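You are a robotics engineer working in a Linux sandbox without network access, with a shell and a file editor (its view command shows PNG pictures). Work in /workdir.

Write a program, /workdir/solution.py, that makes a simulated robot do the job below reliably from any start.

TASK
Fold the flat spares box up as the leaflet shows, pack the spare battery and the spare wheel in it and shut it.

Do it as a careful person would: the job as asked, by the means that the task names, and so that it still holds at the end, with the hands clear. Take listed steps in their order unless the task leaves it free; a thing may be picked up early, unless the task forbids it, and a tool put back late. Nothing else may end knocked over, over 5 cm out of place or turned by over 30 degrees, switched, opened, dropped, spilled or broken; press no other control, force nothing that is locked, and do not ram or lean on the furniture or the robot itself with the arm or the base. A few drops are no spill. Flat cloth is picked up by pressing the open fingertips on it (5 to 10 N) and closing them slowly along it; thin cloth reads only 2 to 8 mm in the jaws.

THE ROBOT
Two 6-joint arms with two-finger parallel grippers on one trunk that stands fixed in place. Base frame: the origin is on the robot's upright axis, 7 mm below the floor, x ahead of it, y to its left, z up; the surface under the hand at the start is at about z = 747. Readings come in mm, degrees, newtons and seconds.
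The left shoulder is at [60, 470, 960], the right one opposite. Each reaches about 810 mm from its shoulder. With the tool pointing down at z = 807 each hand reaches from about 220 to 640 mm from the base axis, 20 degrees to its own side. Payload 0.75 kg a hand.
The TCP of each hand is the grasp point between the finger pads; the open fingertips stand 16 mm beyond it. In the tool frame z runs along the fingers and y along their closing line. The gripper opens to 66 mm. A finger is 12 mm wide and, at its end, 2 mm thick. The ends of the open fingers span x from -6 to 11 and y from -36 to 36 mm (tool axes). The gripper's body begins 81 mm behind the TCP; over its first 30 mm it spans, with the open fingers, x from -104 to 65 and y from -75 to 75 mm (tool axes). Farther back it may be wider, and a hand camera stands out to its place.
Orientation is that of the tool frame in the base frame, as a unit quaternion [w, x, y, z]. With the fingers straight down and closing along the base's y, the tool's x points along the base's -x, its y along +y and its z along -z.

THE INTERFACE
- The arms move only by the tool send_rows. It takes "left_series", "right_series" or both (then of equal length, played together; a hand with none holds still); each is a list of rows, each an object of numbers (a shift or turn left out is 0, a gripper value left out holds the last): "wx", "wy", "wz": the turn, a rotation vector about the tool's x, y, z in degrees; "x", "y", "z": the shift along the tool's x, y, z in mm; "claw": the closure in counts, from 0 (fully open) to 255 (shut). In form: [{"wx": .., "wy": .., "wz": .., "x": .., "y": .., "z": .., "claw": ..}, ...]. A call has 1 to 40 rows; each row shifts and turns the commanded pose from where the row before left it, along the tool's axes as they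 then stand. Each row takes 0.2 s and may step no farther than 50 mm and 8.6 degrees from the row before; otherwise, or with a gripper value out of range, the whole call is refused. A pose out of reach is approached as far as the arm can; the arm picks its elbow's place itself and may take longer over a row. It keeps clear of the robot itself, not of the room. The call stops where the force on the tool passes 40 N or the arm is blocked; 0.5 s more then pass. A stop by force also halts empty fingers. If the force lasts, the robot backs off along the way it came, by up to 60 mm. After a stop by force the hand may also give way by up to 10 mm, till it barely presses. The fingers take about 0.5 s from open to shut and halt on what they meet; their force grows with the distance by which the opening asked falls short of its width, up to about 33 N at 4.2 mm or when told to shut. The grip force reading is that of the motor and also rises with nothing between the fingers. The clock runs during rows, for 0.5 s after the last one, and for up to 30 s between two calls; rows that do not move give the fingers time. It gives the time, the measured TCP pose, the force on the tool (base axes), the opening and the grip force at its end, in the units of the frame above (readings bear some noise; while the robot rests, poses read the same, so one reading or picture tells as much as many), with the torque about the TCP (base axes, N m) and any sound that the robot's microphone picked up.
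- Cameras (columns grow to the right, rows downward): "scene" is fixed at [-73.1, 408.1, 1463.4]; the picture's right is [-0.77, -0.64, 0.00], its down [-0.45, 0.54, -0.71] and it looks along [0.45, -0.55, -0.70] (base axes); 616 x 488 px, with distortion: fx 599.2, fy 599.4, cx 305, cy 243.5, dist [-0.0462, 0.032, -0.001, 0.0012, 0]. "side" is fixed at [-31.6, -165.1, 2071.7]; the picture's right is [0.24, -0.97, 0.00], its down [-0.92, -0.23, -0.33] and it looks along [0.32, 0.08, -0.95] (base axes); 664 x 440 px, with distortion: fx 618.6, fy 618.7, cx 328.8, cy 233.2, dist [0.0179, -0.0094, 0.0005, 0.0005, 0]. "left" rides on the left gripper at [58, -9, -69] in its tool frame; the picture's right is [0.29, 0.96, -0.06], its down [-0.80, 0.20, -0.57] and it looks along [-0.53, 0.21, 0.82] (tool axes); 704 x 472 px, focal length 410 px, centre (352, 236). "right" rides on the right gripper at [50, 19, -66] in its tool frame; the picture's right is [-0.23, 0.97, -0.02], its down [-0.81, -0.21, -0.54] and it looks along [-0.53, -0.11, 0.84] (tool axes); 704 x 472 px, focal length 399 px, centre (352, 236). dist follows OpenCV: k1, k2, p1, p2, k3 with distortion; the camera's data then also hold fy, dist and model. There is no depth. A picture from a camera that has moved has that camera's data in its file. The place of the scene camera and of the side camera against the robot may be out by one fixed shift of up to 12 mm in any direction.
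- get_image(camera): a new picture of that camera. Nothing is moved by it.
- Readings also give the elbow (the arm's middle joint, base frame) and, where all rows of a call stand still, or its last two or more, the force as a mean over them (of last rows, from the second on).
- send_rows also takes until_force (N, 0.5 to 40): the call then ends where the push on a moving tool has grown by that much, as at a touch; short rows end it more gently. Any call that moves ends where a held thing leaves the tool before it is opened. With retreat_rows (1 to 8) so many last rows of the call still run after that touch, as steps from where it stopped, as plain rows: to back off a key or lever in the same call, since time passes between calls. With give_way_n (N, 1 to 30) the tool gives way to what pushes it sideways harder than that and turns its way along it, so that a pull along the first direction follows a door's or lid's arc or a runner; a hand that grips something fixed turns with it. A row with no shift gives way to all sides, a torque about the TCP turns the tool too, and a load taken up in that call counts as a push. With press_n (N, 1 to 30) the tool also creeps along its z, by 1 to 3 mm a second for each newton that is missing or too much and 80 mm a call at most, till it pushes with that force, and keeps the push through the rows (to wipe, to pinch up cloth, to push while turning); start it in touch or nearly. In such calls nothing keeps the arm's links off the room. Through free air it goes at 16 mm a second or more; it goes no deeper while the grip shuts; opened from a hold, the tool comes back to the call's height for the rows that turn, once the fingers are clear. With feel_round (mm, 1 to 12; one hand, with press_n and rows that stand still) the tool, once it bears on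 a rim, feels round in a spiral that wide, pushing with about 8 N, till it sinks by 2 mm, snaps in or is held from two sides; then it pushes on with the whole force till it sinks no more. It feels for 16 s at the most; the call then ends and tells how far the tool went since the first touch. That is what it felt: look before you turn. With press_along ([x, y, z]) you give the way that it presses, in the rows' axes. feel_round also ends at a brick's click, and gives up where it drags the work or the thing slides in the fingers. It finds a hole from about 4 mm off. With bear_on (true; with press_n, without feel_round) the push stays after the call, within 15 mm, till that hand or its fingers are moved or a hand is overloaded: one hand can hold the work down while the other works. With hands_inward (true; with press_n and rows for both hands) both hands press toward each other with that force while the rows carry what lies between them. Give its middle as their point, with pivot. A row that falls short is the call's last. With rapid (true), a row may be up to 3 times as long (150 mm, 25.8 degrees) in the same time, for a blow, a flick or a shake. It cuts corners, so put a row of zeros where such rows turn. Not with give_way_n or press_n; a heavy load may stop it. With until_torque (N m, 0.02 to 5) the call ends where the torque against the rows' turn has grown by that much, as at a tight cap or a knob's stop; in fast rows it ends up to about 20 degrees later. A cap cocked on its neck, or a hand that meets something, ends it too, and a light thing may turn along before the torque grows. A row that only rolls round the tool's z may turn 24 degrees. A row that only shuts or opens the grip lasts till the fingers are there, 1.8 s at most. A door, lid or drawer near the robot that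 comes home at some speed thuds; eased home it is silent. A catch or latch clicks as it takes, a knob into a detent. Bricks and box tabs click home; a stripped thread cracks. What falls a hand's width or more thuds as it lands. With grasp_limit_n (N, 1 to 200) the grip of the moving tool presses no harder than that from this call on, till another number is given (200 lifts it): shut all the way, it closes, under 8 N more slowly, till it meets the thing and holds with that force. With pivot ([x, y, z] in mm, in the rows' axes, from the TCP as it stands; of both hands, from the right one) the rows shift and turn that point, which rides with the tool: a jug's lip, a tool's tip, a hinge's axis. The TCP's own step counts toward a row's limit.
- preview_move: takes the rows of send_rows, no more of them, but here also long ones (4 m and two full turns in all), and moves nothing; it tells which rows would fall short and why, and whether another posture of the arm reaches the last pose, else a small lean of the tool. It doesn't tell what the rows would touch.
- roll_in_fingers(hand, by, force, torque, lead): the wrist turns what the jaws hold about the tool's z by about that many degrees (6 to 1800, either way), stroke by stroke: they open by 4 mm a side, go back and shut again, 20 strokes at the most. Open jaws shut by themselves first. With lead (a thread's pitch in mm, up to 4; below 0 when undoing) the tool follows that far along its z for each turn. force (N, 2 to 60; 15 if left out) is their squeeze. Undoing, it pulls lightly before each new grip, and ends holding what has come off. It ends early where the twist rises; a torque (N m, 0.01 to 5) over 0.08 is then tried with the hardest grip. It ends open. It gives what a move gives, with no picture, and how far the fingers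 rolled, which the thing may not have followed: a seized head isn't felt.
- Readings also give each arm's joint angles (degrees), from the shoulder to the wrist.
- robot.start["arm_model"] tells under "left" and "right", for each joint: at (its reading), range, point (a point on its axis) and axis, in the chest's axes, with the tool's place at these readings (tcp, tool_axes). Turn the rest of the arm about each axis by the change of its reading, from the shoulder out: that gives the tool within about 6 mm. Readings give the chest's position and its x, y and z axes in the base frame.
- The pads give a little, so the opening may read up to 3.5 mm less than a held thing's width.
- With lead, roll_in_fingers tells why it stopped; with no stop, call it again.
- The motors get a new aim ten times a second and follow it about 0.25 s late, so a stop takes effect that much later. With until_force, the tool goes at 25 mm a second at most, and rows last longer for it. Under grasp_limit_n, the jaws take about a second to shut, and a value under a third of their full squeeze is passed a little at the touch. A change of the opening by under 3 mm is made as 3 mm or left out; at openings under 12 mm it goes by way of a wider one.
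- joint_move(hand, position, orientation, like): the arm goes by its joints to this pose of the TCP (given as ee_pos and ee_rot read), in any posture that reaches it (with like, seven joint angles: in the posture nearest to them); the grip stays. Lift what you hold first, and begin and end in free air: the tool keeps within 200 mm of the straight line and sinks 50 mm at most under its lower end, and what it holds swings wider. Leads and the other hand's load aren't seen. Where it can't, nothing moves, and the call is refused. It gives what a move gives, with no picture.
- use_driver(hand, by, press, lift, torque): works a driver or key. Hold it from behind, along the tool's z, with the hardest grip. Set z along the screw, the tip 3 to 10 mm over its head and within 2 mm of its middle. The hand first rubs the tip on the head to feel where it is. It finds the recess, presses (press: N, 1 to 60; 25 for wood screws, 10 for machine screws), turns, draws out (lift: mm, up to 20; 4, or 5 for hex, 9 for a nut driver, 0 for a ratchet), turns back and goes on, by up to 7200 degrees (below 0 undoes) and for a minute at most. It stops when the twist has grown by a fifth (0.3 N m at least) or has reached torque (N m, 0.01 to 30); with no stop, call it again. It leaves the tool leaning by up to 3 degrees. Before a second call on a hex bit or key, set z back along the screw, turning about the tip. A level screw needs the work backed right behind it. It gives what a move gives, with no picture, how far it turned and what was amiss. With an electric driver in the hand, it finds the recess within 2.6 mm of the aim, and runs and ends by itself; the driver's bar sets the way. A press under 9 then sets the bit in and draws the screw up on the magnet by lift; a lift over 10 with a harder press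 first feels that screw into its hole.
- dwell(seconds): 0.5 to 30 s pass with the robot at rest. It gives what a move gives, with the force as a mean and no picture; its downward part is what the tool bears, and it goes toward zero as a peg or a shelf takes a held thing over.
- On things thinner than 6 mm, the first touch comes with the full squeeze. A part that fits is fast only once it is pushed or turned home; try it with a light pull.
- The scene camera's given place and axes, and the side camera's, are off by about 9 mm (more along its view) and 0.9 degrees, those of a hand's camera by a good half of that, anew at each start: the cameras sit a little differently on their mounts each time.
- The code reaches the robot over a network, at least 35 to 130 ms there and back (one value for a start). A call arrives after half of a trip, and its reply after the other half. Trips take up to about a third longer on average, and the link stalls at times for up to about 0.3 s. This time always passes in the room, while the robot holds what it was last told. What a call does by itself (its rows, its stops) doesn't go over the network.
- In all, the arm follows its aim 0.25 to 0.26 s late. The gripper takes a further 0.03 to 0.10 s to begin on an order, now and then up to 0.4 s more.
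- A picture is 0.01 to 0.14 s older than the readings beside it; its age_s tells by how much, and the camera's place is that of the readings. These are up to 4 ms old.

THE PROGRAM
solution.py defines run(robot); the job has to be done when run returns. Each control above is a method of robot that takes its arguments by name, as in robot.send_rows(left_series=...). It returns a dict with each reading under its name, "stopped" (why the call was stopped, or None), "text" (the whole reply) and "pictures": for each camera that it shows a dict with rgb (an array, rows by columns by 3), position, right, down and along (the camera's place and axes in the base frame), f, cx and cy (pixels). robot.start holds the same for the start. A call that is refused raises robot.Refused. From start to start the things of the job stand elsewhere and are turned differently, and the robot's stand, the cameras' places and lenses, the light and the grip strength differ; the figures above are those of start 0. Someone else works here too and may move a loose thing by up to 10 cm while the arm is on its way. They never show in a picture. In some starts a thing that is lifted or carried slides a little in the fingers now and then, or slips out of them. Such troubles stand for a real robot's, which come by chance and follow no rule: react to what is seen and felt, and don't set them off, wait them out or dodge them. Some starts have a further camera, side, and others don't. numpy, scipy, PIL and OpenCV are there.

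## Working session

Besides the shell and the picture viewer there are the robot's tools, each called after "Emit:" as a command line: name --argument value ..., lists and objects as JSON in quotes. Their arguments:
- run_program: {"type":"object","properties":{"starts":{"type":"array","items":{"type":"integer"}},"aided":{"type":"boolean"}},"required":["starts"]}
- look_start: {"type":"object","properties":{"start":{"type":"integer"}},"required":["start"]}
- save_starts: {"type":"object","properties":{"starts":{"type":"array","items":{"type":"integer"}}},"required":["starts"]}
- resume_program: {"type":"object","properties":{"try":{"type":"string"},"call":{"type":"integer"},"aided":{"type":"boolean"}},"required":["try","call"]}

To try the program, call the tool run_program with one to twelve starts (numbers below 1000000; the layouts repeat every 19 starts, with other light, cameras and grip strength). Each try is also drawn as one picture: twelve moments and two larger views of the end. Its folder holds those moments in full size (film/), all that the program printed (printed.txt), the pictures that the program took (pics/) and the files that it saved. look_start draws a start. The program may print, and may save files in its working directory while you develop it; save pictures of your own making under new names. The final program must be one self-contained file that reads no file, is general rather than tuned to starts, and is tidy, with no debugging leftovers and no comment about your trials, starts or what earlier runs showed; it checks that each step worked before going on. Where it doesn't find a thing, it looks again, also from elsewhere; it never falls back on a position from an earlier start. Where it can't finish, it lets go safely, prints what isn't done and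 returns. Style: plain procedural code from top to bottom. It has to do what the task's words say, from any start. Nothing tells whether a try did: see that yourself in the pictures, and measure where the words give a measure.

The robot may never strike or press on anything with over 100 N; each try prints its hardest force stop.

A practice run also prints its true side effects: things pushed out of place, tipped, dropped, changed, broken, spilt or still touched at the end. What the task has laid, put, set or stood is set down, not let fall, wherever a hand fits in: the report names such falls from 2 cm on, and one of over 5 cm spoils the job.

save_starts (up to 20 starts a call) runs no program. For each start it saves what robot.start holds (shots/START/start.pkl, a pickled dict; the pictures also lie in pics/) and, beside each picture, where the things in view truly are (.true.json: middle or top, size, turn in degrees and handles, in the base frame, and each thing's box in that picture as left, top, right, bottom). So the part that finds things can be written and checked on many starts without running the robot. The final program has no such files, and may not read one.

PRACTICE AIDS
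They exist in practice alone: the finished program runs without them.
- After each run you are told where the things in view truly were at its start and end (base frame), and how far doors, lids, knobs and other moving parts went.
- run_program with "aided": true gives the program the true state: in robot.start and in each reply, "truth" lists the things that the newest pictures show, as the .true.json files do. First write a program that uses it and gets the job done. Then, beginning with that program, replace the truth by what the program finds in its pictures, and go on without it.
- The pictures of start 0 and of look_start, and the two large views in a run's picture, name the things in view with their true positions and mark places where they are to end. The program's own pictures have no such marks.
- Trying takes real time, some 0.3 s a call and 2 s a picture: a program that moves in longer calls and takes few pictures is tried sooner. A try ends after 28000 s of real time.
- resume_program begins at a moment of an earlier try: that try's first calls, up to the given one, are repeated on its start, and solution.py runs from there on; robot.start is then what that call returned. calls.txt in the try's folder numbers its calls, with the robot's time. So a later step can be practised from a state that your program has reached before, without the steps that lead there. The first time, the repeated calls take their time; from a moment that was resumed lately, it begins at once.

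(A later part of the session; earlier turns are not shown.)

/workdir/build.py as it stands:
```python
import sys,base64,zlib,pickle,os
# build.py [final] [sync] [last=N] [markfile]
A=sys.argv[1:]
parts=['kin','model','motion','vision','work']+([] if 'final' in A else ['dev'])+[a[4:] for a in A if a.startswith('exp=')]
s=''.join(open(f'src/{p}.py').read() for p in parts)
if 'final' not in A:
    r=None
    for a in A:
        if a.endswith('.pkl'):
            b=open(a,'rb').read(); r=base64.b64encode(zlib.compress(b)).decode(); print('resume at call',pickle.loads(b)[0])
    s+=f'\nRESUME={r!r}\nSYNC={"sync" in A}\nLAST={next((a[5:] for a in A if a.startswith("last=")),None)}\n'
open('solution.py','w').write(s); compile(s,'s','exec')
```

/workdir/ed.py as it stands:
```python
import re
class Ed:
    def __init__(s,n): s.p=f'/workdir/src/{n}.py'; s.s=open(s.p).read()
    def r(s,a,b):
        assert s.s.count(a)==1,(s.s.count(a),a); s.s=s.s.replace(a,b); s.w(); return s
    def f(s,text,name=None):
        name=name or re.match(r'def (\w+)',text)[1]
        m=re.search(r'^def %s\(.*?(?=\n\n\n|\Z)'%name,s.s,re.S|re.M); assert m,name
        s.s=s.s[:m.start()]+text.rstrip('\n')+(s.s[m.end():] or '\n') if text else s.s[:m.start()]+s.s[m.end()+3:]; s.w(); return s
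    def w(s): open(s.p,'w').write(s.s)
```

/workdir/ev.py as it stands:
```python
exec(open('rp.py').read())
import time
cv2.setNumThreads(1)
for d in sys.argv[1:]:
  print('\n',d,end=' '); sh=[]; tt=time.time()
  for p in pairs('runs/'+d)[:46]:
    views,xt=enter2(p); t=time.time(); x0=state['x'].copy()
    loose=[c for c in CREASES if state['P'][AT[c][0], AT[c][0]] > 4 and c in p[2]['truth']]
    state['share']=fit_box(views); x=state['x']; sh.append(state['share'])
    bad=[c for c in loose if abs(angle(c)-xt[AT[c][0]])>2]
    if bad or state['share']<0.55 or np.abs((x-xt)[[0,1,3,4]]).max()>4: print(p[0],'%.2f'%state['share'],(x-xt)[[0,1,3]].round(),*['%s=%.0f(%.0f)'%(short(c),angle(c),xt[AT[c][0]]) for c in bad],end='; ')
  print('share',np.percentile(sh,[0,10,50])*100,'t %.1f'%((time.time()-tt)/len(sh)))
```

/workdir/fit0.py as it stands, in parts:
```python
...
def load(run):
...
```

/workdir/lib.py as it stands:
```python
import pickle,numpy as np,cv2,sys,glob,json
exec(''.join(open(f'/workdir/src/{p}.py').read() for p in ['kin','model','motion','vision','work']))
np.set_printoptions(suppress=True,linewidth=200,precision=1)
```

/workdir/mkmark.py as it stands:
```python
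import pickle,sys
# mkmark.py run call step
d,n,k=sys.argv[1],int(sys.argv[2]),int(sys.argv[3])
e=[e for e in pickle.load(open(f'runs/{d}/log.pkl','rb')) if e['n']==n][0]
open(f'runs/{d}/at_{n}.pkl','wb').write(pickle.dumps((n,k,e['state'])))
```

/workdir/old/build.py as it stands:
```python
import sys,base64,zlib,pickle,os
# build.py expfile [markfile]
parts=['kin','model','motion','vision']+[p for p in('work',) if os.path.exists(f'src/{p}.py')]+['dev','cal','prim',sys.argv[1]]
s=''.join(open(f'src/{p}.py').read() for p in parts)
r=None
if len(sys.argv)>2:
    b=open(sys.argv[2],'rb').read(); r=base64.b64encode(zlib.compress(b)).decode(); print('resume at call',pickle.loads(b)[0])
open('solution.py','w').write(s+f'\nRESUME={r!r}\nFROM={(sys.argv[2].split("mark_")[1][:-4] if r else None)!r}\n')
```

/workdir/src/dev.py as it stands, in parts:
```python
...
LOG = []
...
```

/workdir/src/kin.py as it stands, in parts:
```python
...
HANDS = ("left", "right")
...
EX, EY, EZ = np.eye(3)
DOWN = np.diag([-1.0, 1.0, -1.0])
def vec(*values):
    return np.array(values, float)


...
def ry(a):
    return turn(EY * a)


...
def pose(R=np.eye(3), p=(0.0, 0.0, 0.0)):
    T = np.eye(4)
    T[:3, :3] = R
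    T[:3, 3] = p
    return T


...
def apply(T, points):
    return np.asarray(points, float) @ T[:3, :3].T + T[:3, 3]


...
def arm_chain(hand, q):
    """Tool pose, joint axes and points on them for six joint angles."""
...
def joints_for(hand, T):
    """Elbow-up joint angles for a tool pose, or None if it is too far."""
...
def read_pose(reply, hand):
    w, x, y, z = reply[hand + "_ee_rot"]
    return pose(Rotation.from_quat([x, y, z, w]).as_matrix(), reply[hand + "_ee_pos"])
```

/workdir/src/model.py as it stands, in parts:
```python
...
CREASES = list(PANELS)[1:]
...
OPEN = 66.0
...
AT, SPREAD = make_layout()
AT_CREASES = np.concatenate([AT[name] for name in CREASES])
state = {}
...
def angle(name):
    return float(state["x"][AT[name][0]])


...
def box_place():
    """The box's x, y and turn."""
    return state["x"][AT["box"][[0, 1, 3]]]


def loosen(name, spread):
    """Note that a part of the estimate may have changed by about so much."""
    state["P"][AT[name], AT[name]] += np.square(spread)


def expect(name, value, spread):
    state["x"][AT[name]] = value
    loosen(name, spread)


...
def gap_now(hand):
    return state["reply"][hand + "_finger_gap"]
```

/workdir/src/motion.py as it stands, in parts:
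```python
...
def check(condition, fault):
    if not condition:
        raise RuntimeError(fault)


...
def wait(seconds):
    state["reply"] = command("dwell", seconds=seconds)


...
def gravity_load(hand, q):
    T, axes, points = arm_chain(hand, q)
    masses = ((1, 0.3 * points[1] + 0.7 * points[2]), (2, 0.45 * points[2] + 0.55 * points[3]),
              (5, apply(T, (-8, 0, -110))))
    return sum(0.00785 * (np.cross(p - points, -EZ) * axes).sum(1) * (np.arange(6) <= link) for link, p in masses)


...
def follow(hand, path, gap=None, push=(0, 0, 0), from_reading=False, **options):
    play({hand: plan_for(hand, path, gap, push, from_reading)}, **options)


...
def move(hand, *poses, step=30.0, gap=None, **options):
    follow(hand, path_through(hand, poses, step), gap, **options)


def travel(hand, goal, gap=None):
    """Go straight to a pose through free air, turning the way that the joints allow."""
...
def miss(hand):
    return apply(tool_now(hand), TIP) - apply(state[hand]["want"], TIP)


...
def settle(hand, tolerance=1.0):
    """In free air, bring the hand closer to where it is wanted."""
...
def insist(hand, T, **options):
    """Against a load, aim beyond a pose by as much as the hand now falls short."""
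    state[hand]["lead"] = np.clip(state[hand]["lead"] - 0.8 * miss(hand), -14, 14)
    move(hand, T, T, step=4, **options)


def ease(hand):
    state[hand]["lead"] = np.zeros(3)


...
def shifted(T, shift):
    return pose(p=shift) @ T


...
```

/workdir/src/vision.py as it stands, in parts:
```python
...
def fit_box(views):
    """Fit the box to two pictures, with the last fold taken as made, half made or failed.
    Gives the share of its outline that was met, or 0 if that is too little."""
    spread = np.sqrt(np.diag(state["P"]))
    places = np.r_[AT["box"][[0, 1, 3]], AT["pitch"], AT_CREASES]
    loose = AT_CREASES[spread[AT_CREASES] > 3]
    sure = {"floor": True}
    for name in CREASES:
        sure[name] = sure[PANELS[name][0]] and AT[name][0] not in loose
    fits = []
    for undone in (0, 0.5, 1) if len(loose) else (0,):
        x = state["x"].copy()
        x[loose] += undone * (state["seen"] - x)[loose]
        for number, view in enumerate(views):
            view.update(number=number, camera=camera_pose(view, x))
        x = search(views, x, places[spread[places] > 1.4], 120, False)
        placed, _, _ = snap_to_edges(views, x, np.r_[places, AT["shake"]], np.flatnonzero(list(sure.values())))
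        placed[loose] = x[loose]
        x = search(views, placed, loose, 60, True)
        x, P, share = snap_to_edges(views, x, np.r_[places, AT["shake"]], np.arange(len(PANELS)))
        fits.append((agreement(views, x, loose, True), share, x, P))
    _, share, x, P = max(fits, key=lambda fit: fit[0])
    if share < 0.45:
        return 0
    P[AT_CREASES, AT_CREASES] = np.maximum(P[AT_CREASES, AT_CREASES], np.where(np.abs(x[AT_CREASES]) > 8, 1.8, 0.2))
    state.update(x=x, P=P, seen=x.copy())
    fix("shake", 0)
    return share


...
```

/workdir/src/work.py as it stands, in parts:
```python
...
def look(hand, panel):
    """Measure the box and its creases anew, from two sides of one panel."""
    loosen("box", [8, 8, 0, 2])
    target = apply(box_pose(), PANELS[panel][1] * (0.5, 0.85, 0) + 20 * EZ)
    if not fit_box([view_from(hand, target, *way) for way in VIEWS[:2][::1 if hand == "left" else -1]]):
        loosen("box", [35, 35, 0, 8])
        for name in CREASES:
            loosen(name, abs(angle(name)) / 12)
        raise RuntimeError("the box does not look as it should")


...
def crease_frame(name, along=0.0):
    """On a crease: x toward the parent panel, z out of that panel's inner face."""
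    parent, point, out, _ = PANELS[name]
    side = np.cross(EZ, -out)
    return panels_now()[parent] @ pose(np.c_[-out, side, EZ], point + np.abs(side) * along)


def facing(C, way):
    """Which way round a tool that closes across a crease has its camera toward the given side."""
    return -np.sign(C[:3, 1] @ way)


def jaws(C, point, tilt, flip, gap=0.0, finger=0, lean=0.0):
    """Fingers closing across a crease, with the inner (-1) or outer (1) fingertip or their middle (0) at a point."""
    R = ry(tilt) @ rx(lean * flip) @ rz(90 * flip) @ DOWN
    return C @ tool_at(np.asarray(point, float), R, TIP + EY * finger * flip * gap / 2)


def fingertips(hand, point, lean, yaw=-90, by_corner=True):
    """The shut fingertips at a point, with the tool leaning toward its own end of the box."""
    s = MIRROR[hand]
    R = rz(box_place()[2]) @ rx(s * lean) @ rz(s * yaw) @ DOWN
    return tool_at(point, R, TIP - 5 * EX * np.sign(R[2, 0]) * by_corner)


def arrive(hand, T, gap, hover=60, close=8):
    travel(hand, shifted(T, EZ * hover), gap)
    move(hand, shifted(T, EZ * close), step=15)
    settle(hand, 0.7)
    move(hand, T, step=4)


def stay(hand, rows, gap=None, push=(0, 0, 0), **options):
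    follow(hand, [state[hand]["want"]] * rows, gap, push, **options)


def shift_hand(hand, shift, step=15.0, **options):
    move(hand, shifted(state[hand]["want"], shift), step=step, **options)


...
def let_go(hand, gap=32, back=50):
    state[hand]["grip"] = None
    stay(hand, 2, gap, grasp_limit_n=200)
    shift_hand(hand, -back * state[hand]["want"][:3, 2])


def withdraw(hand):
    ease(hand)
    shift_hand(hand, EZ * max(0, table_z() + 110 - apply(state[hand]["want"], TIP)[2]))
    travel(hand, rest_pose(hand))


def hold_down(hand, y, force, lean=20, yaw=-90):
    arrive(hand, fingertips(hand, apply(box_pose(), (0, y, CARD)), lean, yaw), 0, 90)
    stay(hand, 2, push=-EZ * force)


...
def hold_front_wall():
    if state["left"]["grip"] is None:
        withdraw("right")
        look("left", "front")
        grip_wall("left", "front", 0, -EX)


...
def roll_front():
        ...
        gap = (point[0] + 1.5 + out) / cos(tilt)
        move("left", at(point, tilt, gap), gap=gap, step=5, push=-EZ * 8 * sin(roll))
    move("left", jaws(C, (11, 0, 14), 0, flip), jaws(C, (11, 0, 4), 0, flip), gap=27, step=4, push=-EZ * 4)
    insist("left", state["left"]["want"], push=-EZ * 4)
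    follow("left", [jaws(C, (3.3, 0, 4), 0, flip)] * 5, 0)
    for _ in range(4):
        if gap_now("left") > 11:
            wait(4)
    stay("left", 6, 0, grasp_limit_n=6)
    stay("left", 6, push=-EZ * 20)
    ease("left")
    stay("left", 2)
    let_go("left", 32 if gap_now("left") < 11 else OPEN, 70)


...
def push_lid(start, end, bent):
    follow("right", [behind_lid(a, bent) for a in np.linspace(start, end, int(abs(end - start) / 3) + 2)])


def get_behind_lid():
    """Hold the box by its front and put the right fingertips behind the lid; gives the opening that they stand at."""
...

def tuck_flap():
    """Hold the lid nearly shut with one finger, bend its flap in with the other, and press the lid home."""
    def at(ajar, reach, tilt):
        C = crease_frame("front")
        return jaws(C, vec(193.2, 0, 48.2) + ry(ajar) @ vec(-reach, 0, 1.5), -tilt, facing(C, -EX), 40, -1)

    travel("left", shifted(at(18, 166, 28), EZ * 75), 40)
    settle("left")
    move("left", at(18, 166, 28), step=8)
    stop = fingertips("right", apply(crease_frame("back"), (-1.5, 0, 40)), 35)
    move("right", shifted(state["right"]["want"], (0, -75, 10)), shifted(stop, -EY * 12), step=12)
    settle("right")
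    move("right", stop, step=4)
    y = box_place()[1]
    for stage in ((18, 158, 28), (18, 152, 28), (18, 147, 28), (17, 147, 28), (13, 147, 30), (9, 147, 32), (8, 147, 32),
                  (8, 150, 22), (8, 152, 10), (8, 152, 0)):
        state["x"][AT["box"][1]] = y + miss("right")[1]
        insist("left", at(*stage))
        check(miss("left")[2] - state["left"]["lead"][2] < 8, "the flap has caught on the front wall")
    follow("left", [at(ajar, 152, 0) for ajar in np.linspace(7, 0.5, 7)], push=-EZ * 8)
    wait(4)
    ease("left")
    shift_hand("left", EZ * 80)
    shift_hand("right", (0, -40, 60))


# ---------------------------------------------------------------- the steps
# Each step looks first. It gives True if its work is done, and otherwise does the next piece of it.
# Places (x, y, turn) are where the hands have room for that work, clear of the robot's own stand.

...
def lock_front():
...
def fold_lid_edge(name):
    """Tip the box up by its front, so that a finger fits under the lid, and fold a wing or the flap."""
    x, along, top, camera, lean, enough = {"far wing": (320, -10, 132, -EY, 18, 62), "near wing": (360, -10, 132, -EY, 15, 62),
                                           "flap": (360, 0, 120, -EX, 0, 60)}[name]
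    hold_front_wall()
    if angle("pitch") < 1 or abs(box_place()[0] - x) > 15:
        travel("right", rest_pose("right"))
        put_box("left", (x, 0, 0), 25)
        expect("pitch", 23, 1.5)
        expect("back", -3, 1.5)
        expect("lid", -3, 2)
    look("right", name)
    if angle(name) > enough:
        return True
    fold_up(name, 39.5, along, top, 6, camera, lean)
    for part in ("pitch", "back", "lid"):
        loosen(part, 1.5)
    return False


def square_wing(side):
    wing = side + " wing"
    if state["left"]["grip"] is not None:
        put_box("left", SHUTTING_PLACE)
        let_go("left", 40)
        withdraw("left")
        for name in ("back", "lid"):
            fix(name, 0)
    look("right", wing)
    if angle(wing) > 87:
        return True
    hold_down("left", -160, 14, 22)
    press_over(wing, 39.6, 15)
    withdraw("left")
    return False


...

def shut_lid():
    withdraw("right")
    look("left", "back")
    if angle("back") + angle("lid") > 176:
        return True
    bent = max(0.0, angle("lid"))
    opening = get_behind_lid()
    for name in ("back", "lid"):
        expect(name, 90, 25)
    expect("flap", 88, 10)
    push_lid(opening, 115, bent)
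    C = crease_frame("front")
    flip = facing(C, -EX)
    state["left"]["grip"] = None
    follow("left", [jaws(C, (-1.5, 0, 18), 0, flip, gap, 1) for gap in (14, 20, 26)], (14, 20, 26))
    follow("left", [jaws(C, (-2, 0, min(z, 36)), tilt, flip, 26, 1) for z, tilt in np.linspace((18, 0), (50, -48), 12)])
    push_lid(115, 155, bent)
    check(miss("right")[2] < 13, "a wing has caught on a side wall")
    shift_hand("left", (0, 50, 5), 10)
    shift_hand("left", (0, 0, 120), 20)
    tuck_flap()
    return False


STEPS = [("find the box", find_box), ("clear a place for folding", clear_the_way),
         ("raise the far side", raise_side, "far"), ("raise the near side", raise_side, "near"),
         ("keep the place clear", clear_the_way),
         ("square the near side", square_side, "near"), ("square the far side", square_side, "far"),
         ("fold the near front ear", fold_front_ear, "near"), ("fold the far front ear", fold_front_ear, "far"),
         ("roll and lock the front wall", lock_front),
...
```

```bash
cd /workdir && export OMP_NUM_THREADS=1 OPENBLAS_NUM_THREADS=1; cat > t2.py <<'E'
from ed import *
v=Ed('vision')
v.r('''    P[AT_CREASES, AT_CREASES] = np.maximum(P[AT_CREASES, AT_CREASES], np.where(np.abs(x[AT_CREASES]) > 8, 1.8, 0.2))
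''','')
v.r('share < 0.45','share < 0.5')
w=Ed('work')
w.r('''    loosen("box", [8, 8, 0, 2])
    target''','''    loosen("box", [8, 8, 0, 2])
    for name in CREASES[3:]:
        loosen(name, 1.2 if abs(angle(name)) > 8 else 0.3)
    target''')
w.r('''    stay("left", 6, 0, grasp_limit_n=6)
''','''    stay("left", 6, 8.8)
''')
w.r('"flap": (360, 0, 120, -EX, 0, 60)','"flap": (360, 0, 106, -EX, 0, 56)')
w.f('''def over_lid(ajar, reach, tilt):
    """The left hand's inner fingertip on the nearly shut lid, at some reach from its hinge."""
    C = crease_frame("front")
    return jaws(C, vec(193.2, 0, 48.2) + ry(ajar) @ vec(-reach, 0, 1.5), -tilt, facing(C, -EX), 40, -1)


def tuck_flap():
    """With the right hand behind the box, hold the lid nearly shut with one finger and bend its flap in with the other."""
    travel("left", shifted(over_lid(18, 168, 28), EZ * 75), 40)
    settle("left")
    move("left", over_lid(18, 168, 28), step=8)
    stop = fingertips("right", apply(crease_frame("back"), (-1.5, 0, 40)), 35)
    travel("right", shifted(stop, (0, -30, 45)), 0)
    move("right", shifted(stop, -EY * 12), step=12)
    settle("right")
    move("right", stop, step=4)
    y = box_place()[1] + 7
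    for stage in ((18, 153, 28), (17, 147, 28), (13, 146, 30), (8, 146, 32), (8, 152, 10)):
        state["x"][AT["box"][1]] = y + miss("right")[1]
        insist("left", over_lid(*stage))
        check(miss("left")[2] - state["left"]["lead"][2] < 8, "the flap has caught on the front wall")
'''.replace('def over_lid','def tuck_flap',1))
s=open('src/work.py').read().replace('def tuck_flap(ajar','def over_lid(ajar'); 
s=s.replace('''def over_lid(''','''def swing_lid_over():
    """Push the lid over till its wings are inside the side walls, with a left finger as a stop for the box."""
    bent = max(0.0, angle("lid"))
    opening = get_behind_lid()
    for name in ("back", "lid"):
        expect(name, 90, 25)
    push_lid(opening, 115, bent)
    C = crease_frame("front")
    flip = facing(C, -EX)
    state["left"]["grip"] = None
    follow("left", [jaws(C, (-1.5, 0, 18), 0, flip, gap, 1) for gap in (14, 20, 26)], (14, 20, 26))
    follow("left", [jaws(C, (-2, 0, min(z, 36)), tilt, flip, 26, 1) for z, tilt in np.linspace((18, 0), (50, -48), 12)])
    push_lid(115, 155, bent)
    check(miss("right")[2] < 13, "a wing has caught on a side wall")
    shift_hand("left", (0, 50, 5), 10)
    shift_hand("left", (0, 0, 120), 20)


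def over_lid(''').replace('''

# ---------------------------------------------------------------- the steps''','''

def press_lid():
    follow("left", [over_lid(ajar, 152, 0) for ajar in np.linspace(8, 0.5, 8)], push=-EZ * 8)
    wait(10)
    ease("left")
    shift_hand("left", EZ * 80)


# ---------------------------------------------------------------- the steps''')
open('src/work.py','w').write(s)
w=Ed('work')
w.f('''def shut_lid():
    withdraw("right")
    look("left", "floor")
    opening = angle("back") + angle("lid")
    if opening > 176.5:
        return True
    loosen("lid", 10)
    if opening < 150:
        swing_lid_over()
    if opening < 170:
        expect("flap", 87, 10)
        tuck_flap()
        press_lid()
        shift_hand("right", (0, -40, 60))
    else:
        arrive("left", over_lid(10, 152, 0), 40)
        press_lid()
    return False
''')
w.r('''    hold_down("left", -160, 14, 22)''','''    withdraw("right")
    hold_down("left", -160, 14, 22)''')
E
python3 t2.py; python3 mkmark.py 065_start17 412 9; python3 - <<'E'
s=open('/workdir/ev.py').read().replace("[:46]","[:60]").replace(">2]",">2.5]").replace("0.55","0.6").replace("max()>4","max()>5"); open('/workdir/ev.py','w').write(s)
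E
(python3 ev.py 065_start2 065_start13 >a.txt & python3 ev.py 065_start8 065_start17  >b.txt; wait); cat a.txt b.txt | tr -s ' '; python3 build.py runs/065_start17/at_412.pkl
```

```text
 065_start2 229 0.79 [-1. -1. 0.] nbe=3(6); 308 0.91 [-0. 2. 0.] ffe=-21(-25); 426 0.79 [2. 1. 0.] inner=51(99); 448 0.81 [1. 1. 0.] rim=100(92) inner=60(87); 798 0.71 [ 3. -4. 0.] back=94(87) lid=82(91); share [71.4 77.5 82.1] t 2.2

 065_start13 512 0.86 [ 0. -0. 0.] rim=95(77) inner=84(102); 535 0.85 [-0. -0. -0.] rim=101(91) inner=78(88); 879 0.75 [-2. -5. 0.] back=94(87) lid=81(88) flap=95(90); 885 0.54 [-1. -1. 0.] flap=82(90); 897 0.69 [-1. -6. 0.] front=83(89) rim=82(89) inner=99(90) back=95(87) lid=80(88) flap=98(90) nbe=85(89) nw=71(91) fw=87(93); 903 0.63 [-1. -4. 0.] rim=59(89) inner=106(90) flap=74(90) nfe=78(90) nbe=86(89) nw=71(91); 919 0.74 [-1. -4. 0.] rim=58(89) inner=98(90) nbe=83(90) nw=87(91); share [53.9 72.6 81.5] t 3.0

 065_start8 98 0.87 [ 0. -5. -1.]; 114 0.92 [ 1. -5. -1.]; 142 0.88 [ 1. -5. -1.]; 161 0.90 [ 1. -6. -1.]; 165 0.82 [ 1. -5. -1.]; 176 0.78 [-0. -6. -1.]; 192 0.74 [ 0. -6. -1.]; 208 0.83 [-0. -6. -1.]; 226 0.73 [ 1. -6. -1.]; 234 0.70 [ 1. -5. -1.]; 246 0.67 [ 2. -5. -1.]; 274 0.80 [ 2. -5. -1.]; 278 0.84 [ 2. -6. -1.]; 304 0.86 [ 1. -6. -1.]; 435 0.86 [ 2. -4. -1.] rim=92(80) inner=68(99); 451 0.79 [ 2. -5. -1.]; 487 0.66 [ 2. -6. -1.]; 493 0.66 [ 2. -5. -1.]; 520 0.77 [ 2. -6. -1.]; 539 0.69 [ 2. -5. -1.]; 543 0.76 [ 3. -6. -1.]; 562 0.76 [ 3. -7. -1.]; 571 0.68 [ 3. -5. -1.]; 600 0.81 [ 3. -5. -1.]; 604 0.79 [ 3. -6. -1.]; 617 0.78 [ 3. -6. -1.]; 649 0.76 [ 3. -6. -1.]; 655 0.76 [ 4. -5. -1.]; 754 0.78 [ 4. -5. -1.]; 804 0.00 [ 4. -15. -1.] back=90(50) lid=90(55) flap=88(74); 816 0.52 [ 4. -11. -1.] front=83(89) rim=83(88) inner=102(91) back=63(50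) lid=45(56) flap=96(74) nbe=78(89) nw=103(91) fbe=95(88) fw=104(95); 828 0.56 [ 4. -16. -1.] front=77(89) inner=82(91) back=70(51) lid=39(56) flap=98(74) nbe=99(89) fbe=98(88) fw=107(95); 834 0.65 [ 4. -6. -1.] rim=80(88) inner=84(91) nfe=82(90) ffe=83(90) fbe=84(88); 861 0.56 [ 3. -6. -1.] rim=82(87) inner=83(92) back=58(54) lid=53(57) flap=70(74); 867 0.75 [ 4. -5. -1.] inner=83(92); 908 0.79 [ 3. -7. -1.] back=92(87) lid=86(93) flap=83(87); share [ 0. 66. 78.2] t 3.3

 065_start17 176 0.78 [-1. -1. -0.] nbe=12(7); 445 0.84 [ 1. -1. -0.] rim=100(70) inner=88(108); 466 0.79 [ 1. -1. -0.] rim=76(70) inner=62(107); 489 0.79 [ 1. -1. -0.] rim=78(70) inner=66(106); 509 0.79 [ 1. -1. -0.] rim=77(70) inner=64(106); 533 0.69 [ 1. -0. -0.] front=110(52) rim=154(54) inner=99(64); 556 0.87 [ 1. -1. -0.] rim=53(56) inner=68(64); 581 0.85 [ 1. -1. 0.] inner=67(64); 603 0.65 [ 1. -3. -0.] front=95(41) rim=161(55) inner=101(64); 654 0.84 [ 2. -3. -0.] rim=30(56) inner=90(64); 679 0.86 [ 2. -1. -0.] inner=67(64); 706 0.87 [ 1. -0. -0.] inner=67(64) nfe=89(86); share [64.9 72.7 83.5] t 3.6
resume at call 412
```

```bash
cd /workdir && cat > t2.py <<'E'
from ed import *
v=Ed('vision')
v.r('''    for undone in (0, 0.5, 1) if len(loose) else (0,):
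        x = state["x"].copy()
        x[loose] += undone * (state["seen"] - x)[loose]
''','''    for outcome in (state["x"], 0.58 * state["x"], state["seen"])[:3 if len(loose) else 1]:
        x = state["x"].copy()
        x[loose] = outcome[loose]
''')
v.r('made, half made or failed','made, sprung back or not begun')
v.r(' if y[AT_CREASES].max() < 115 else -np.inf','')
v.r('''    if with_edges:
''','''    total -= 10 * max(0, x[AT_CREASES].max() - 110)
    if with_edges:
''')
E
python3 t2.py; python3 build.py runs/065_start17/at_412.pkl
```

```text
resume at call 412
```

Emit:
resume_program --try "065_start17" --call 412 --aided true

```text
start 17: the program ran to its end; ended at 1895 s after 458 calls; force stops 1, the hardest at 40 N; side effects: none; picture: runs/066_start17/film.png
truly, at the start (base frame, mm): flat spares box middle [326.0, -220.0, 746.0], turned 174.0 degrees; spare battery middle [397.0, 127.0, 754.0], turned 10.0 degrees; flat spares box inside top [326.0, -222.0, 748.0], turned 174.0 degrees; spare wheel middle [291.0, 127.0, 754.0], turned -79.0 degrees; spares box leaflet middle [591.0, -304.0, 877.0], turned -91.0 degrees; flat spares box left back ear middle [428.0, -352.0, 746.0], turned to 0.0 degrees (shut 90.0, open 0.0); flat spares box left lid wing middle [406.0, -470.0, 746.0], turned to 0.0 degrees (shut 90.0, open 0.0); flat spares box left side middle [441.0, -232.0, 746.0], turned to 0.0 degrees (shut 90.0, open 0.0); flat spares box inner wall middle [345.0, -46.0, 746.0], turned to 0.0 degrees (shut 90.0, open 0.0); flat spares box back wall middle [313.0, -340.0, 746.0], turned to -0.0 degrees (shut 90.0, open 0.0); flat spares box wall top middle [342.0, -73.0, 746.0], turned to -0.0 degrees (shut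 90.0, open 0.0); flat spares box lid middle [301.0, -455.0, 746.0], turned to 0.0 degrees (shut 90.0, open 0.0); flat spares box front wall middle [339.0, -100.0, 746.0], turned to -0.0 degrees (shut 90.0, open 0.0); flat spares box right front ear middle [224.0, -86.0, 746.0], turned to -0.0 degrees (shut 90.0, open 0.0); flat spares box left front ear middle [454.0, -111.0, 746.0], turned to -0.0 degrees (shut 90.0, open 0.0); flat spares box lid flap middle [289.0, -565.0, 746.0], turned to 0.0 degrees (shut 90.0, open 0.0)
truly, at the end (base frame, mm): flat spares box middle [348.0, -16.0, 746.0], turned 173.0 degrees; spare battery middle [433.0, 296.0, 754.0], turned 0.0 degrees; flat spares box inside top [347.0, -17.0, 748.0], turned 173.0 degrees; spare wheel middle [519.0, 295.0, 754.0], turned -79.0 degrees; flat spares box lid flap middle [307.0, -360.0, 746.0], turned to 0.1 degrees (shut 90.0, open 0.0); flat spares box lid middle [320.0, -250.0, 746.0], turned to 0.0 degrees (shut 90.0, open 0.0); flat spares box left lid wing middle [425.0, -266.0, 746.0], turned to 0.2 degrees (shut 90.0, open 0.0); spares box leaflet middle [594.0, -304.0, 877.0], turned -91.0 degrees; flat spares box right lid wing middle [215.0, -241.0, 746.0], turned to 0.2 degrees (shut 90.0, open 0.0); flat spares box wall top middle [362.0, 111.0, 787.0], turned to 20.5 degrees (shut 90.0, open 0.0); flat spares box left back ear middle [432.0, -145.0, 770.0], turned to -15.3 degrees (shut 90.0, open 0.0); flat spares box inner wall middle [360.0, 95.0, 806.0], turned to 65.4 degrees (shut 90.0, open 0.0); flat spares box back wall middle [334.0, -135.0, 746.0], turned to -0.0 degrees (shut 90.0, open 0.0); flat spares box right back ear middle [234.0, -122.0, 770.0], turned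 to -16.7 degrees (shut 90.0, open 0.0); flat spares box front wall middle [361.0, 95.0, 765.0], turned to 51.4 degrees (shut 90.0, open 0.0); flat spares box right front ear middle [295.0, 86.0, 772.0], turned to 86.1 degrees (shut 90.0, open 0.0)
truly, parts that move: flat spares box left back ear turns from 90 (shut) to 0 (open) degrees: 0 at the start, -44.5 to 56.6 on the way, -15.3 at the end; flat spares box left lid wing turns from 90 (shut) to 0 (open) degrees: 0 at the start, 0 to 0.2 on the way, 0.2 at the end; flat spares box left side turns from 90 (shut) to 0 (open) degrees: 0 at the start, 0 to 150.6 on the way, 89.5 at the end; flat spares box inner wall turns from 90 (shut) to 0 (open) degrees: 0 at the start, -0.2 to 112.2 on the way, 65.4 at the end; flat spares box back wall turns from 90 (shut) to 0 (open) degrees: -0 at the start, -3.3 to 1.3 on the way, -0 at the end; flat spares box wall top turns from 90 (shut) to 0 (open) degrees: -0 at the start, -0 to 97.5 on the way, 20.5 at the end; flat spares box lid turns from 90 (shut) to 0 (open) degrees: 0 at the start, -1.1 to 2.6 on the way, 0 at the end; flat spares box front wall turns from 90 (shut) to 0 (open) degrees: -0 at the start, -0 to 90 on the way, 51.4 at the end
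```

```bash
cd /workdir; cut -c1-90 runs/066_start17/out.txt | head -12; grep -E "roll_front|press_rim>stay" runs/066_start17/trace.txt | sed 's/lock_front>//; s/roll_front>//; s/_run_code>//' | grep -v -e arrive | sed -n '9,50p' | cut -c1-100
```

```text
== 9 roll and lock the front wall #412 t873
 #418 81% (348,11,1) front=14
   #439 ['lock_front', 'roll_front'] stopped in row 3 (left hand): the held thing left the
   #447 ['let_go', 'stay'] stopped in row 1 (right hand): the force on the tool passed its
Trying to roll and lock the front wall: stopped in row 1 (right hand): the force on the to
 #461 82% (347,9,1) front=89 rim=97(70) inner=91(109)
 #482 82% (347,9,1) front=89 rim=79(70) inner=74(108) ffe=84(90)
 #508 84% (345,7,1) front=89 rim=75(70) inner=81(107) ffe=84(90)
 #530 83% (343,5,1) front=89 rim=96(70) inner=92(106) ffe=83(90)
 #554 79% (344,5,1) front=89 rim=77(70) inner=75(105) ffe=84(90)
 #580 89% (342,5,1) front=51 rim=48(54) inner=71(64) ffe=84(90)
   #597 ['lock_front', 'roll_front'] stopped in row 2 (left hand): the held thing left the
#441 roll_front l g27/1 F(-1,1,7) m(2,-1,7) | (349,10,0) 0
#442 insist l g27/2 F(2,-2,6) m(2,-1,1) | (349,10,0) 0 inner=60
#443 roll_front l g8/29 F(7,-7,-4) m(2,-1,1) | (349,9,0) 0 front=90 inner=110 rim=71
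#444 stay l g10/6 F(7,-9,0) m(2,-1,1) | (349,10,0) 0
#445 stay l g10/6 F(6,-6,7) m(2,-1,0) | (349,10,0) 0
#446 stay l g10/6 F(0,-3,-12) m(1,0,2) | (348,10,1) 0
#447 let_go>stay l g32/0 F(-6,6,2) m(2,-1,7) | (348,10,1) 0
#472 press_rim>stay l g0/26 F(3,-3,18) m(0,0,0) | (349,11,1) 0 inner=108
#473 press_rim>stay l g0/26 F(2,-3,22) m(0,0,0) | (349,11,1) 0
#474 press_rim>stay l g0/25 F(6,-8,28) m(0,0,0) | (349,11,1) 0
#498 press_rim>stay l g0/24 F(4,-4,14) m(0,0,0) | (347,9,1) 0
#499 press_rim>stay l g0/24 F(8,-10,21) m(0,0,0) | (347,9,1) 0
#500 press_rim>stay l g0/24 F(8,-10,28) m(0,0,0) | (347,9,1) 0 inner=107
#520 press_rim>stay l g0/26 F(4,-7,16) m(0,0,0) | (346,8,1) 0
#521 press_rim>stay l g0/26 F(2,-3,20) m(0,0,0) | (346,8,1) 0
#522 press_rim>stay l g0/26 F(6,-10,26) m(0,0,0) | (346,8,1) 0
#544 press_rim>stay l g0/25 F(3,-5,15) m(0,0,0) | (344,6,1) 0
#545 press_rim>stay l g0/25 F(5,-8,22) m(0,0,0) | (344,6,1) 0 inner=105
#546 press_rim>stay l g0/25 F(7,-11,27) m(1,0,0) | (344,6,1) 0
#570 press_rim>stay l g0/23 F(3,-4,10) m(0,1,-1) | (344,5,1) 0 inner=65
#571 press_rim>stay l g0/24 F(1,0,16) m(0,1,-1) | (344,5,1) 0
#572 press_rim>stay l g0/24 F(2,0,21) m(1,2,-1) | (344,5,1) 0 inner=68 rim=55
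#595 roll_front l g58/0 F(-6,7,4) m(0,1,0) | (343,4,1) 0 front=53
#596 roll_front l g58/0 F(-6,7,4) m(0,1,-1) | (343,4,1) 0
#597 roll_front l g46/0 F(-1,0,-1) m(-5,5,-8) | (343,4,1) 0 rim=52
#598 roll_front l g46/0 F(-4,6,4) m(-7,5,-12) r g0/0 F(3,4,14) m(0,1,0) | (343,4,1) 0 front=51
#599 roll_front l g39/22 F(-2,1,3) m(-7,5,-9) | (343,4,1) 0 inner=97 rim=26
#600 roll_front l g39/22 F(-4,2,1) m(-7,5,-9) r g0/0 F(5,6,14) m(0,1,0) | (343,4,1) 0 inner=99 rim=2
#601 roll_front l g38/20 F(-9,7,0) m(-6,2,-6) | (343,4,0) 0 front=59 inner=110 rim=11 nfe=89 ffe=96
#602 roll_front l g37/32 F(-10,9,2) m(-5,-2,-1) | (344,4,0) 1 front=66 inner=112 rim=8 nfe=103 ffe=1
#603 roll_front l g38/33 F(-1,0,17) m(-3,1,3) | (345,3,0) 0 front=75 inner=110 nfe=89
#604 insist l g38/33 F(-8,8,18) m(-3,1,3) | (345,3,0) 0
#605 roll_front l g38/33 F(3,-10,0) m(-2,-6,3) | (345,3,0) 0 ffe=108
#606 wait | (345,3,0) 0 front=74
#607 wait | (345,3,0) 0
#608 wait | (345,3,0) 0
#609 wait | (345,3,-1) 0
#610 stay l g38/33 F(2,-9,0) m(-2,-6,3) | (345,3,-1) 0
#611 stay l g38/33 F(6,-13,12) m(-2,-6,3) | (345,3,-1) 0 rim=10
#612 stay l g38/33 F(5,-11,-8) m(-2,-6,3) | (345,3,-1) 0 ffe=106
#613 let_go>stay l g66/0 F(6,-8,-5) m(0,-1,3) | (345,3,-1) 0 front=51 rim=24 inner=65 nfe=88 ffe=93 
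#614 let_go>shift_hand l g66/0 F(-1,1,-7) m(1,-1,1) | (345,3,-1) 0 rim=26 ns=90
```

```bash
cd /workdir && awk '/^#/{n=substr($1,2)+0} n>=424&&n<=451' runs/066_start17/trace.txt | grep -v settle | sed 's/lock_front>//; s/roll_front>//; s/_run_code>//' | cut -c1-260; grep -E "^ *(439|440|446|447)\b" runs/066_start17/calls.txt | cut -c1-400
```

```text
#424 hold_down>arrive r g0/26 F(-2,-4,4) m(-2,-1,0) | (349,10,0) 0
#425 hold_down>stay r g0/26 F(1,1,23) m(-2,-1,0) | (349,10,0) 0
#426 arrive>travel l g0/26 F(3,-1,4) m(-2,2,1) | (349,10,0) 0
#427 arrive l g0/26 F(-6,2,4) m(-2,2,0) | (349,10,0) 0
#432 arrive l g0/26 F(-5,1,4) m(1,0,1) | (349,10,0) 0
#433 roll_front l g0/26 F(-2,2,-5) m(1,0,0) | (349,10,0) 0
#434 roll_front l g57/0 F(-7,8,0) m(2,-1,-1) | (349,10,0) 0 inner=6 rim=7 front=84 nfe=89
#435 roll_front l g58/1 F(-4,4,7) m(2,-5,4) | (349,10,0) 0 rim=79 inner=12 front=89
#436 roll_front l g46/1 F(-4,7,10) m(2,1,1) | (349,10,0) 0 rim=86 front=84 inner=35 fs=90
#437 roll_front l g42/1 F(-4,5,9) m(1,-1,0) | (349,10,0) 0 front=88 rim=97
#438 roll_front l g34/1 F(-6,5,7) m(1,-2,1) | (349,10,0) 0 inner=45
#439 roll_front l g24/3 F(4,-4,4) m(1,-3,1) | (349,10,0) 0 inner=58
    stopped in row 3 (left hand): the held thing left the tool; the commanded pose is now the measured one
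#440 roll_front l g24/3 F(-5,5,-1) m(1,-3,1) r g0/26 F(5,4,18) m(-2,-1,0) | (349,10,0) 0
#441 roll_front l g27/1 F(-1,1,7) m(2,-1,7) | (349,10,0) 0
#442 insist l g27/2 F(2,-2,6) m(2,-1,1) | (349,10,0) 0 inner=60
#443 roll_front l g8/29 F(7,-7,-4) m(2,-1,1) | (349,9,0) 0 front=90 inner=110 rim=71
#444 stay l g10/6 F(7,-9,0) m(2,-1,1) | (349,10,0) 0
#445 stay l g10/6 F(6,-6,7) m(2,-1,0) | (349,10,0) 0
#446 stay l g10/6 F(0,-3,-12) m(1,0,2) | (348,10,1) 0
#447 let_go>stay l g32/0 F(-6,6,2) m(2,-1,7) | (348,10,1) 0
    stopped in row 1 (right hand): the force on the tool passed its limit at 40 N (the readings are from after the stop); the commanded pose is now the measured one
#448 back_off>let_go>stay r g0/0 F(3,4,0) m(0,0,0) | (348,10,1) 0
#449 back_off>let_go>shift_hand r g0/0 F(7,9,-5) m(0,1,-3) | (348,10,1) 0
#450 back_off>withdraw>shift_hand r g0/0 F(0,0,-5) m(1,-1,-3) | (348,10,1) 0
#451 back_off>withdraw>travel r g0/0 F(1,0,-6) m(1,0,-1) | (348,10,1) 0
439 925.3 s send_rows
440 926.1 s send_rows
446 935.6 s send_rows
447 936.5 s send_rows
```

```bash
cd /workdir && cat > t2.py <<'E'
from ed import *
d=Ed('dev')
d.r('''            if name != 'get_image':
                ang''','''            if name != 'get_image':
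                RAW.append(dict(n=s.n, who=who, stopped=r['stopped'], moved=[h for h in HANDS if h + '_series' in a], aim={h: state[h]['aim'].copy() for h in HANDS}, r={k: v for k, v in r.items() if k.startswith(('left', 'right'))}))
                ang''')
d.r('LOG = []','LOG, RAW = [], []')
d.r("    pickle.dump(LOG,","    pickle.dump(RAW, open('raw.pkl', 'wb')); pickle.dump(LOG,")
d.r("'dev_see')","'_run_code')")
w=Ed('work')
w.r('''    move("left", jaws(C, (11, 0, 14), 0, flip), jaws(C, (11, 0, 4), 0, flip), gap=27, step=4, push=-EZ * 4)
    insist("left", state["left"]["want"], push=-EZ * 4)
    follow("left", [jaws(C, (3.3, 0, 4), 0, flip)] * 5, 0)
''','''    move("left", jaws(C, (11, 0, 14), 0, flip), jaws(C, (11, 0, 8), 0, flip), gap=27, step=4, push=-EZ * 3)
    insist("left", state["left"]["want"], push=-EZ * 3)
    follow("left", [jaws(C, (3.3, 0, 8), 0, flip)] * 5, 0)
''')
w.r('''    stay("left", 6, 8.8)
    stay("left", 6, push=-EZ * 20)
    ease("left")
    stay("left", 2)
    let_go("left", 32 if gap_now("left") < 11 else OPEN, 70)
''','''    stay("left", 6, 8.2)
    follow("left", [jaws(C, (3.3, 0, z), 0, flip) for z in np.linspace(7, 2, 10)], push=-np.outer(np.linspace(4, 20, 10), EZ))
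    stay("left", 3, push=-EZ * 4)
    let_go("left", 32 if gap_now("left") < 11 else OPEN, 70)
    ease("left")
''')
E
python3 t2.py; cat > src/exp1.py <<'E'

def test():
    lock_front(); lock_front()
    withdraw('right')
    for hand, p in (('left', (350, 100, 850)), ('right', (400, -150, 830)), ('left', (400, 250, 800)), ('right', (330, -50, 860))):
        T = pose(DOWN, p); travel(hand, T, 20); settle(hand, 0.5)
        for d in ((0, 0, 15), (0, 15, 0), (0, 0, -15)):
            try: shift_hand(hand, d, 4, until_force=0.5)
            except RuntimeError as e: pass
            shift_hand(hand, (0, 0, 5)); print(miss(hand)); settle(hand, 0.5)
        withdraw(hand)
    return True
STEPS[9] = ('test', test)
E
python3 build.py runs/065_start17/at_412.pkl exp=exp1 last=10
```

```text
resume at call 412
```

Emit:
resume_program --try "065_start17" --call 412 --aided true

```text
start 17: the program ran to its end; ended at 1078 s after 138 calls; force stops 0; side effects: none; picture: runs/067_start17/film.png
truly, at the start (base frame, mm): flat spares box middle [326.0, -220.0, 746.0], turned 174.0 degrees; spare battery middle [397.0, 127.0, 754.0], turned 10.0 degrees; flat spares box inside top [326.0, -222.0, 748.0], turned 174.0 degrees; spare wheel middle [291.0, 127.0, 754.0], turned -79.0 degrees; spares box leaflet middle [591.0, -304.0, 877.0], turned -91.0 degrees; flat spares box left back ear middle [428.0, -352.0, 746.0], turned to 0.0 degrees (shut 90.0, open 0.0); flat spares box left lid wing middle [406.0, -470.0, 746.0], turned to 0.0 degrees (shut 90.0, open 0.0); flat spares box left side middle [441.0, -232.0, 746.0], turned to 0.0 degrees (shut 90.0, open 0.0); flat spares box inner wall middle [345.0, -46.0, 746.0], turned to 0.0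 degrees (shut 90.0, open 0.0); flat spares box back wall middle [313.0, -340.0, 746.0], turned to -0.0 degrees (shut 90.0, open 0.0); flat spares box wall top middle [342.0, -73.0, 746.0], turned to -0.0 degrees (shut 90.0, open 0.0); flat spares box lid middle [301.0, -455.0, 746.0], turned to 0.0 degrees (shut 90.0, open 0.0); flat spares box front wall middle [339.0, -100.0, 746.0], turned to -0.0 degrees (shut 90.0, open 0.0); flat spares box right front ear middle [224.0, -86.0, 746.0], turned to -0.0 degrees (shut 90.0, open 0.0); flat spares box left front ear middle [454.0, -111.0, 746.0], turned to -0.0 degrees (shut 90.0, open 0.0); flat spares box lid flap middle [289.0, -565.0, 746.0], turned to 0.0 degrees (shut 90.0, open 0.0)
truly, at the end (base frame, mm): flat spares box middle [348.0, 8.0, 746.0], turned -180.0 degrees; spare battery middle [387.0, 218.0, 754.0], turned -3.0 degrees; flat spares box inside top [348.0, 7.0, 748.0], turned -180.0 degrees; spare wheel middle [519.0, 295.0, 754.0], turned -79.0 degrees; flat spares box lid flap middle [349.0, -339.0, 746.0], turned to 0.1 degrees (shut 90.0, open 0.0); spares box leaflet middle [594.0, -304.0, 877.0], turned -91.0 degrees; flat spares box lid middle [348.0, -228.0, 746.0], turned to -0.0 degrees (shut 90.0, open 0.0); flat spares box right lid wing middle [243.0, -232.0, 746.0], turned to 0.3 degrees (shut 90.0, open 0.0); flat spares box left lid wing middle [454.0, -231.0, 746.0], turned to 0.2 degrees (shut 90.0, open 0.0); flat spares box wall top middle [347.0, 102.0, 795.0], turned to 80.4 degrees (shut 90.0, open 0.0); flat spares box front wall middle [347.0, 105.0, 770.0], turned to 89.5 degrees (shut 90.0, open 0.0); flat spares box inner wall middle [347.0, 98.0, 772.0], turned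 to 98.7 degrees (shut 90.0, open 0.0); flat spares box right front ear middle [285.0, 101.0, 770.0], turned to 89.6 degrees (shut 90.0, open 0.0); flat spares box right back ear middle [249.0, -111.0, 770.0], turned to -16.8 degrees (shut 90.0, open 0.0); flat spares box left front ear middle [410.0, 102.0, 770.0], turned to 89.6 degrees (shut 90.0, open 0.0); flat spares box left back ear middle [447.0, -111.0, 770.0], turned to -15.4 degrees (shut 90.0, open 0.0)
truly, parts that move: flat spares box left back ear turns from 90 (shut) to 0 (open) degrees: 0 at the start, -15.4 to 0 on the way, -15.4 at the end; flat spares box left lid wing turns from 90 (shut) to 0 (open) degrees: 0 at the start, 0 to 0.2 on the way, 0.2 at the end; flat spares box left side turns from 90 (shut) to 0 (open) degrees: 0 at the start, 0 to 90.2 on the way, 90.1 at the end; flat spares box inner wall turns from 90 (shut) to 0 (open) degrees: 0 at the start, -0.1 to 109.3 on the way, 98.7 at the end; flat spares box back wall turns from 90 (shut) to 0 (open) degrees: -0 at the start, -0 to -0 on the way, 0 at the end; flat spares box wall top turns from 90 (shut) to 0 (open) degrees: -0 at the start, -0 to 97.5 on the way, 80.4 at the end; flat spares box lid turns from 90 (shut) to 0 (open) degrees: 0 at the start, 0 to 0 on the way, -0 at the end; flat spares box front wall turns from 90 (shut) to 0 (open) degrees: -0 at the start, -0 to 89.9 on the way, 89.5 at the end
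```

```bash
cd /workdir && cut -c1-110 runs/067_start17/out.txt | head -24; grep -E "roll_front|press_rim>stay" runs/067_start17/trace.txt | sed 's/lock_front>//; s/roll_front>//; s/test>//' | grep -v -e arrive | sed -n '7,30p' | cut -c1-100; cat > obs.py <<'E'
exec(open('lib.py').read())
np.set_printoptions(precision=2)
R=[e for d in sys.argv[1:] for e in pickle.load(open(f'runs/{d}/raw.pkl','rb'))]
def tau(h,r):
    q=np.delete(r[h+'_joint angles'],2); T,a,p=arm_chain(h,q)
    return q,((np.cross(T[:3,3]-p,r[h+'_force'])/1000+r[h+'_torque'])*a).sum(1)
first=min([e['n'] for e in R if e['stopped']]+[9999])
for h in HANDS:
    D,TA,L=[],[],[]
    for e in R:
        if h in e['moved'] and e['n']<first:
            q,t=tau(h,e['r']); q=joints_for(h,read_pose(e['r'],h)); D.append(joints_for(h,e['aim'][h])-q); TA.append(t); L.append(gravity_load(h,q))
    D,TA,L=map(np.array,(D,TA,L))
    for j in range(6):
        A=np.c_[TA[:,j],L[:,j],np.ones(len(D))]; c=np.linalg.lstsq(A,D[:,j],rcond=1e-4)[0]; print(h,j,len(D),c,'res %.2f of %.2f'%((A@c-D[:,j]).std(),D[:,j].std()),'load %.1f'%L[:,j].mean())
for e in R:
    if e['stopped']: h=e['moved'][0]; print(e['n'],h,tau(h,e['r'])[1])
E
python3 obs.py 067_start17
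```

```text
== 9 test #412 t873
 #418 80% (348,11,1) front=14
   #436 ['lock_front', 'roll_front'] stopped in row 3 (left hand): the held thing left the tool; the commanded
   #442 ['lock_front', 'roll_front'] heard: click, click
 #451 80% (347,8,0) front=89 rim=88(80) inner=61(99)
   #459 ['test', 'shift_hand'] stopped in row 2 (left hand): the force on the tool changed by as much as was a
[ 0.5 -0.6  1. ]
   #463 ['test', 'shift_hand'] stopped in row 1 (left hand): the force on the tool changed by as much as was a
[1.8 0.1 5.1]
   #469 ['test', 'shift_hand'] stopped in row 1 (left hand): the force on the tool changed by as much as was a
[ 1.3 -0.3  4.2]
   #482 ['test', 'shift_hand'] stopped in row 1 (right hand): the force on the tool changed by as much as was 
[ 3.1  2.7 11.7]
   #488 ['test', 'shift_hand'] stopped in row 1 (right hand): the force on the tool changed by as much as was 
[ 0.9  1.6 -0.6]
   #494 ['test', 'shift_hand'] stopped in row 2 (right hand): the force on the tool changed by as much as was 
[-0.5 -0.6 -1.3]
   #505 ['test', 'shift_hand'] stopped in row 2 (left hand): the force on the tool changed by as much as was a
[ 0.5 -0.1 -2.1]
   #511 ['test', 'shift_hand'] stopped in row 1 (left hand): the force on the tool changed by as much as was a
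[-1.1 -0.  -1.9]
   #516 ['test', 'shift_hand'] stopped in row 1 (left hand): the force on the tool changed by as much as was a
[ 0.3 -0.4 -3. ]
   #529 ['test', 'shift_hand'] stopped in row 1 (right hand): the force on the tool changed by as much as was 
#436 roll_front l g24/3 F(4,-3,2) m(0,-3,1) | (349,10,0) 0 inner=58
#437 roll_front l g24/3 F(-7,7,1) m(0,-3,1) r g0/26 F(3,2,16) m(0,-1,0) | (349,10,0) 0
#438 roll_front l g26/4 F(-1,3,10) m(1,-1,7) | (349,10,0) 0
#439 insist l g26/4 F(1,0,10) m(2,-1,1) | (349,10,0) 0 inner=60
#440 roll_front l g8/29 F(5,-7,-4) m(2,-1,2) | (349,9,0) 0 front=90 inner=109 rim=71
#441 stay l g9/14 F(7,-7,0) m(3,-1,2) | (349,9,0) 0
#442 roll_front l g9/15 F(2,0,22) m(3,-1,2) | (349,9,0) 0 inner=100 rim=80
#443 stay l g9/15 F(-6,8,10) m(2,-1,2) | (349,9,0) 0
#444 let_go>stay l g31/0 F(-4,5,6) m(2,1,0) | (349,9,0) 0
#445 let_go>shift_hand l g32/0 F(-1,2,-6) m(2,-1,1) | (349,9,0) 0
left 0 13 [-0.12  0.    0.16] res 0.15 of 0.16 load 0.0
left 1 13 [-0.32  0.09 -1.07] res 0.61 of 0.81 load 6.1
left 2 13 [-0.18 -0.03 -0.33] res 0.24 of 0.43 load 2.4
left 3 13 [-0.1  -6.61 -0.89] res 0.37 of 0.45 load -0.1
left 4 13 [ 0.12 -0.36 -0.15] res 0.19 of 0.24 load -0.1
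left 5 13 [ -0.57 -11.24   0.37] res 0.50 of 0.51 load 0.0
right 0 8 [-0.02  0.    0.11] res 0.09 of 0.09 load 0.0
right 1 8 [-0.29 -0.32  1.27] res 0.67 of 1.43 load 6.7
right 2 8 [-0.12 -0.61  1.64] res 0.15 of 0.59 load 3.1
right 3 8 [-0.62 -0.66  0.25] res 0.15 of 0.22 load -0.1
right 4 8 [ -0.03 -17.59   1.56] res 0.29 of 0.40 load 0.1
right 5 8 [ 1.32 -0.   -0.19] res 0.30 of 0.30 load -0.0
436 left [-0.45 -1.47 -2.25 -0.04 -0.85 -0.04]
459 left [ 0.25 -0.79 -1.88  0.03 -0.88 -0.05]
463 left [-0.42 -0.95 -2.16 -0.06 -1.04  0.01]
469 left [ 0.12 -0.84 -2.54  0.02 -1.34 -0.02]
482 right [ 0.31 -0.91 -3.14  0.1  -1.7   0.03]
488 right [-0.3  -0.19 -0.19 -0.16  0.05 -0.02]
494 right [ 0.02  0.3  -0.11 -0.04 -0.03 -0.03]
505 left [ 0.47 -0.06  0.45  0.1   0.29 -0.01]
511 left [-0.18 -0.14  0.39 -0.09  0.14  0.01]
516 left [-0.03  1.1   2.93 -0.09  1.3  -0.03]
529 right [-0.39 -0.04 -0.08 -0.06  0.02  0.05]
535 right [ 0.14 -0.39 -0.49  0.09 -0.17  0.02]
541 right [-0.1   0.73  0.76  0.02  0.12  0.  ]
```

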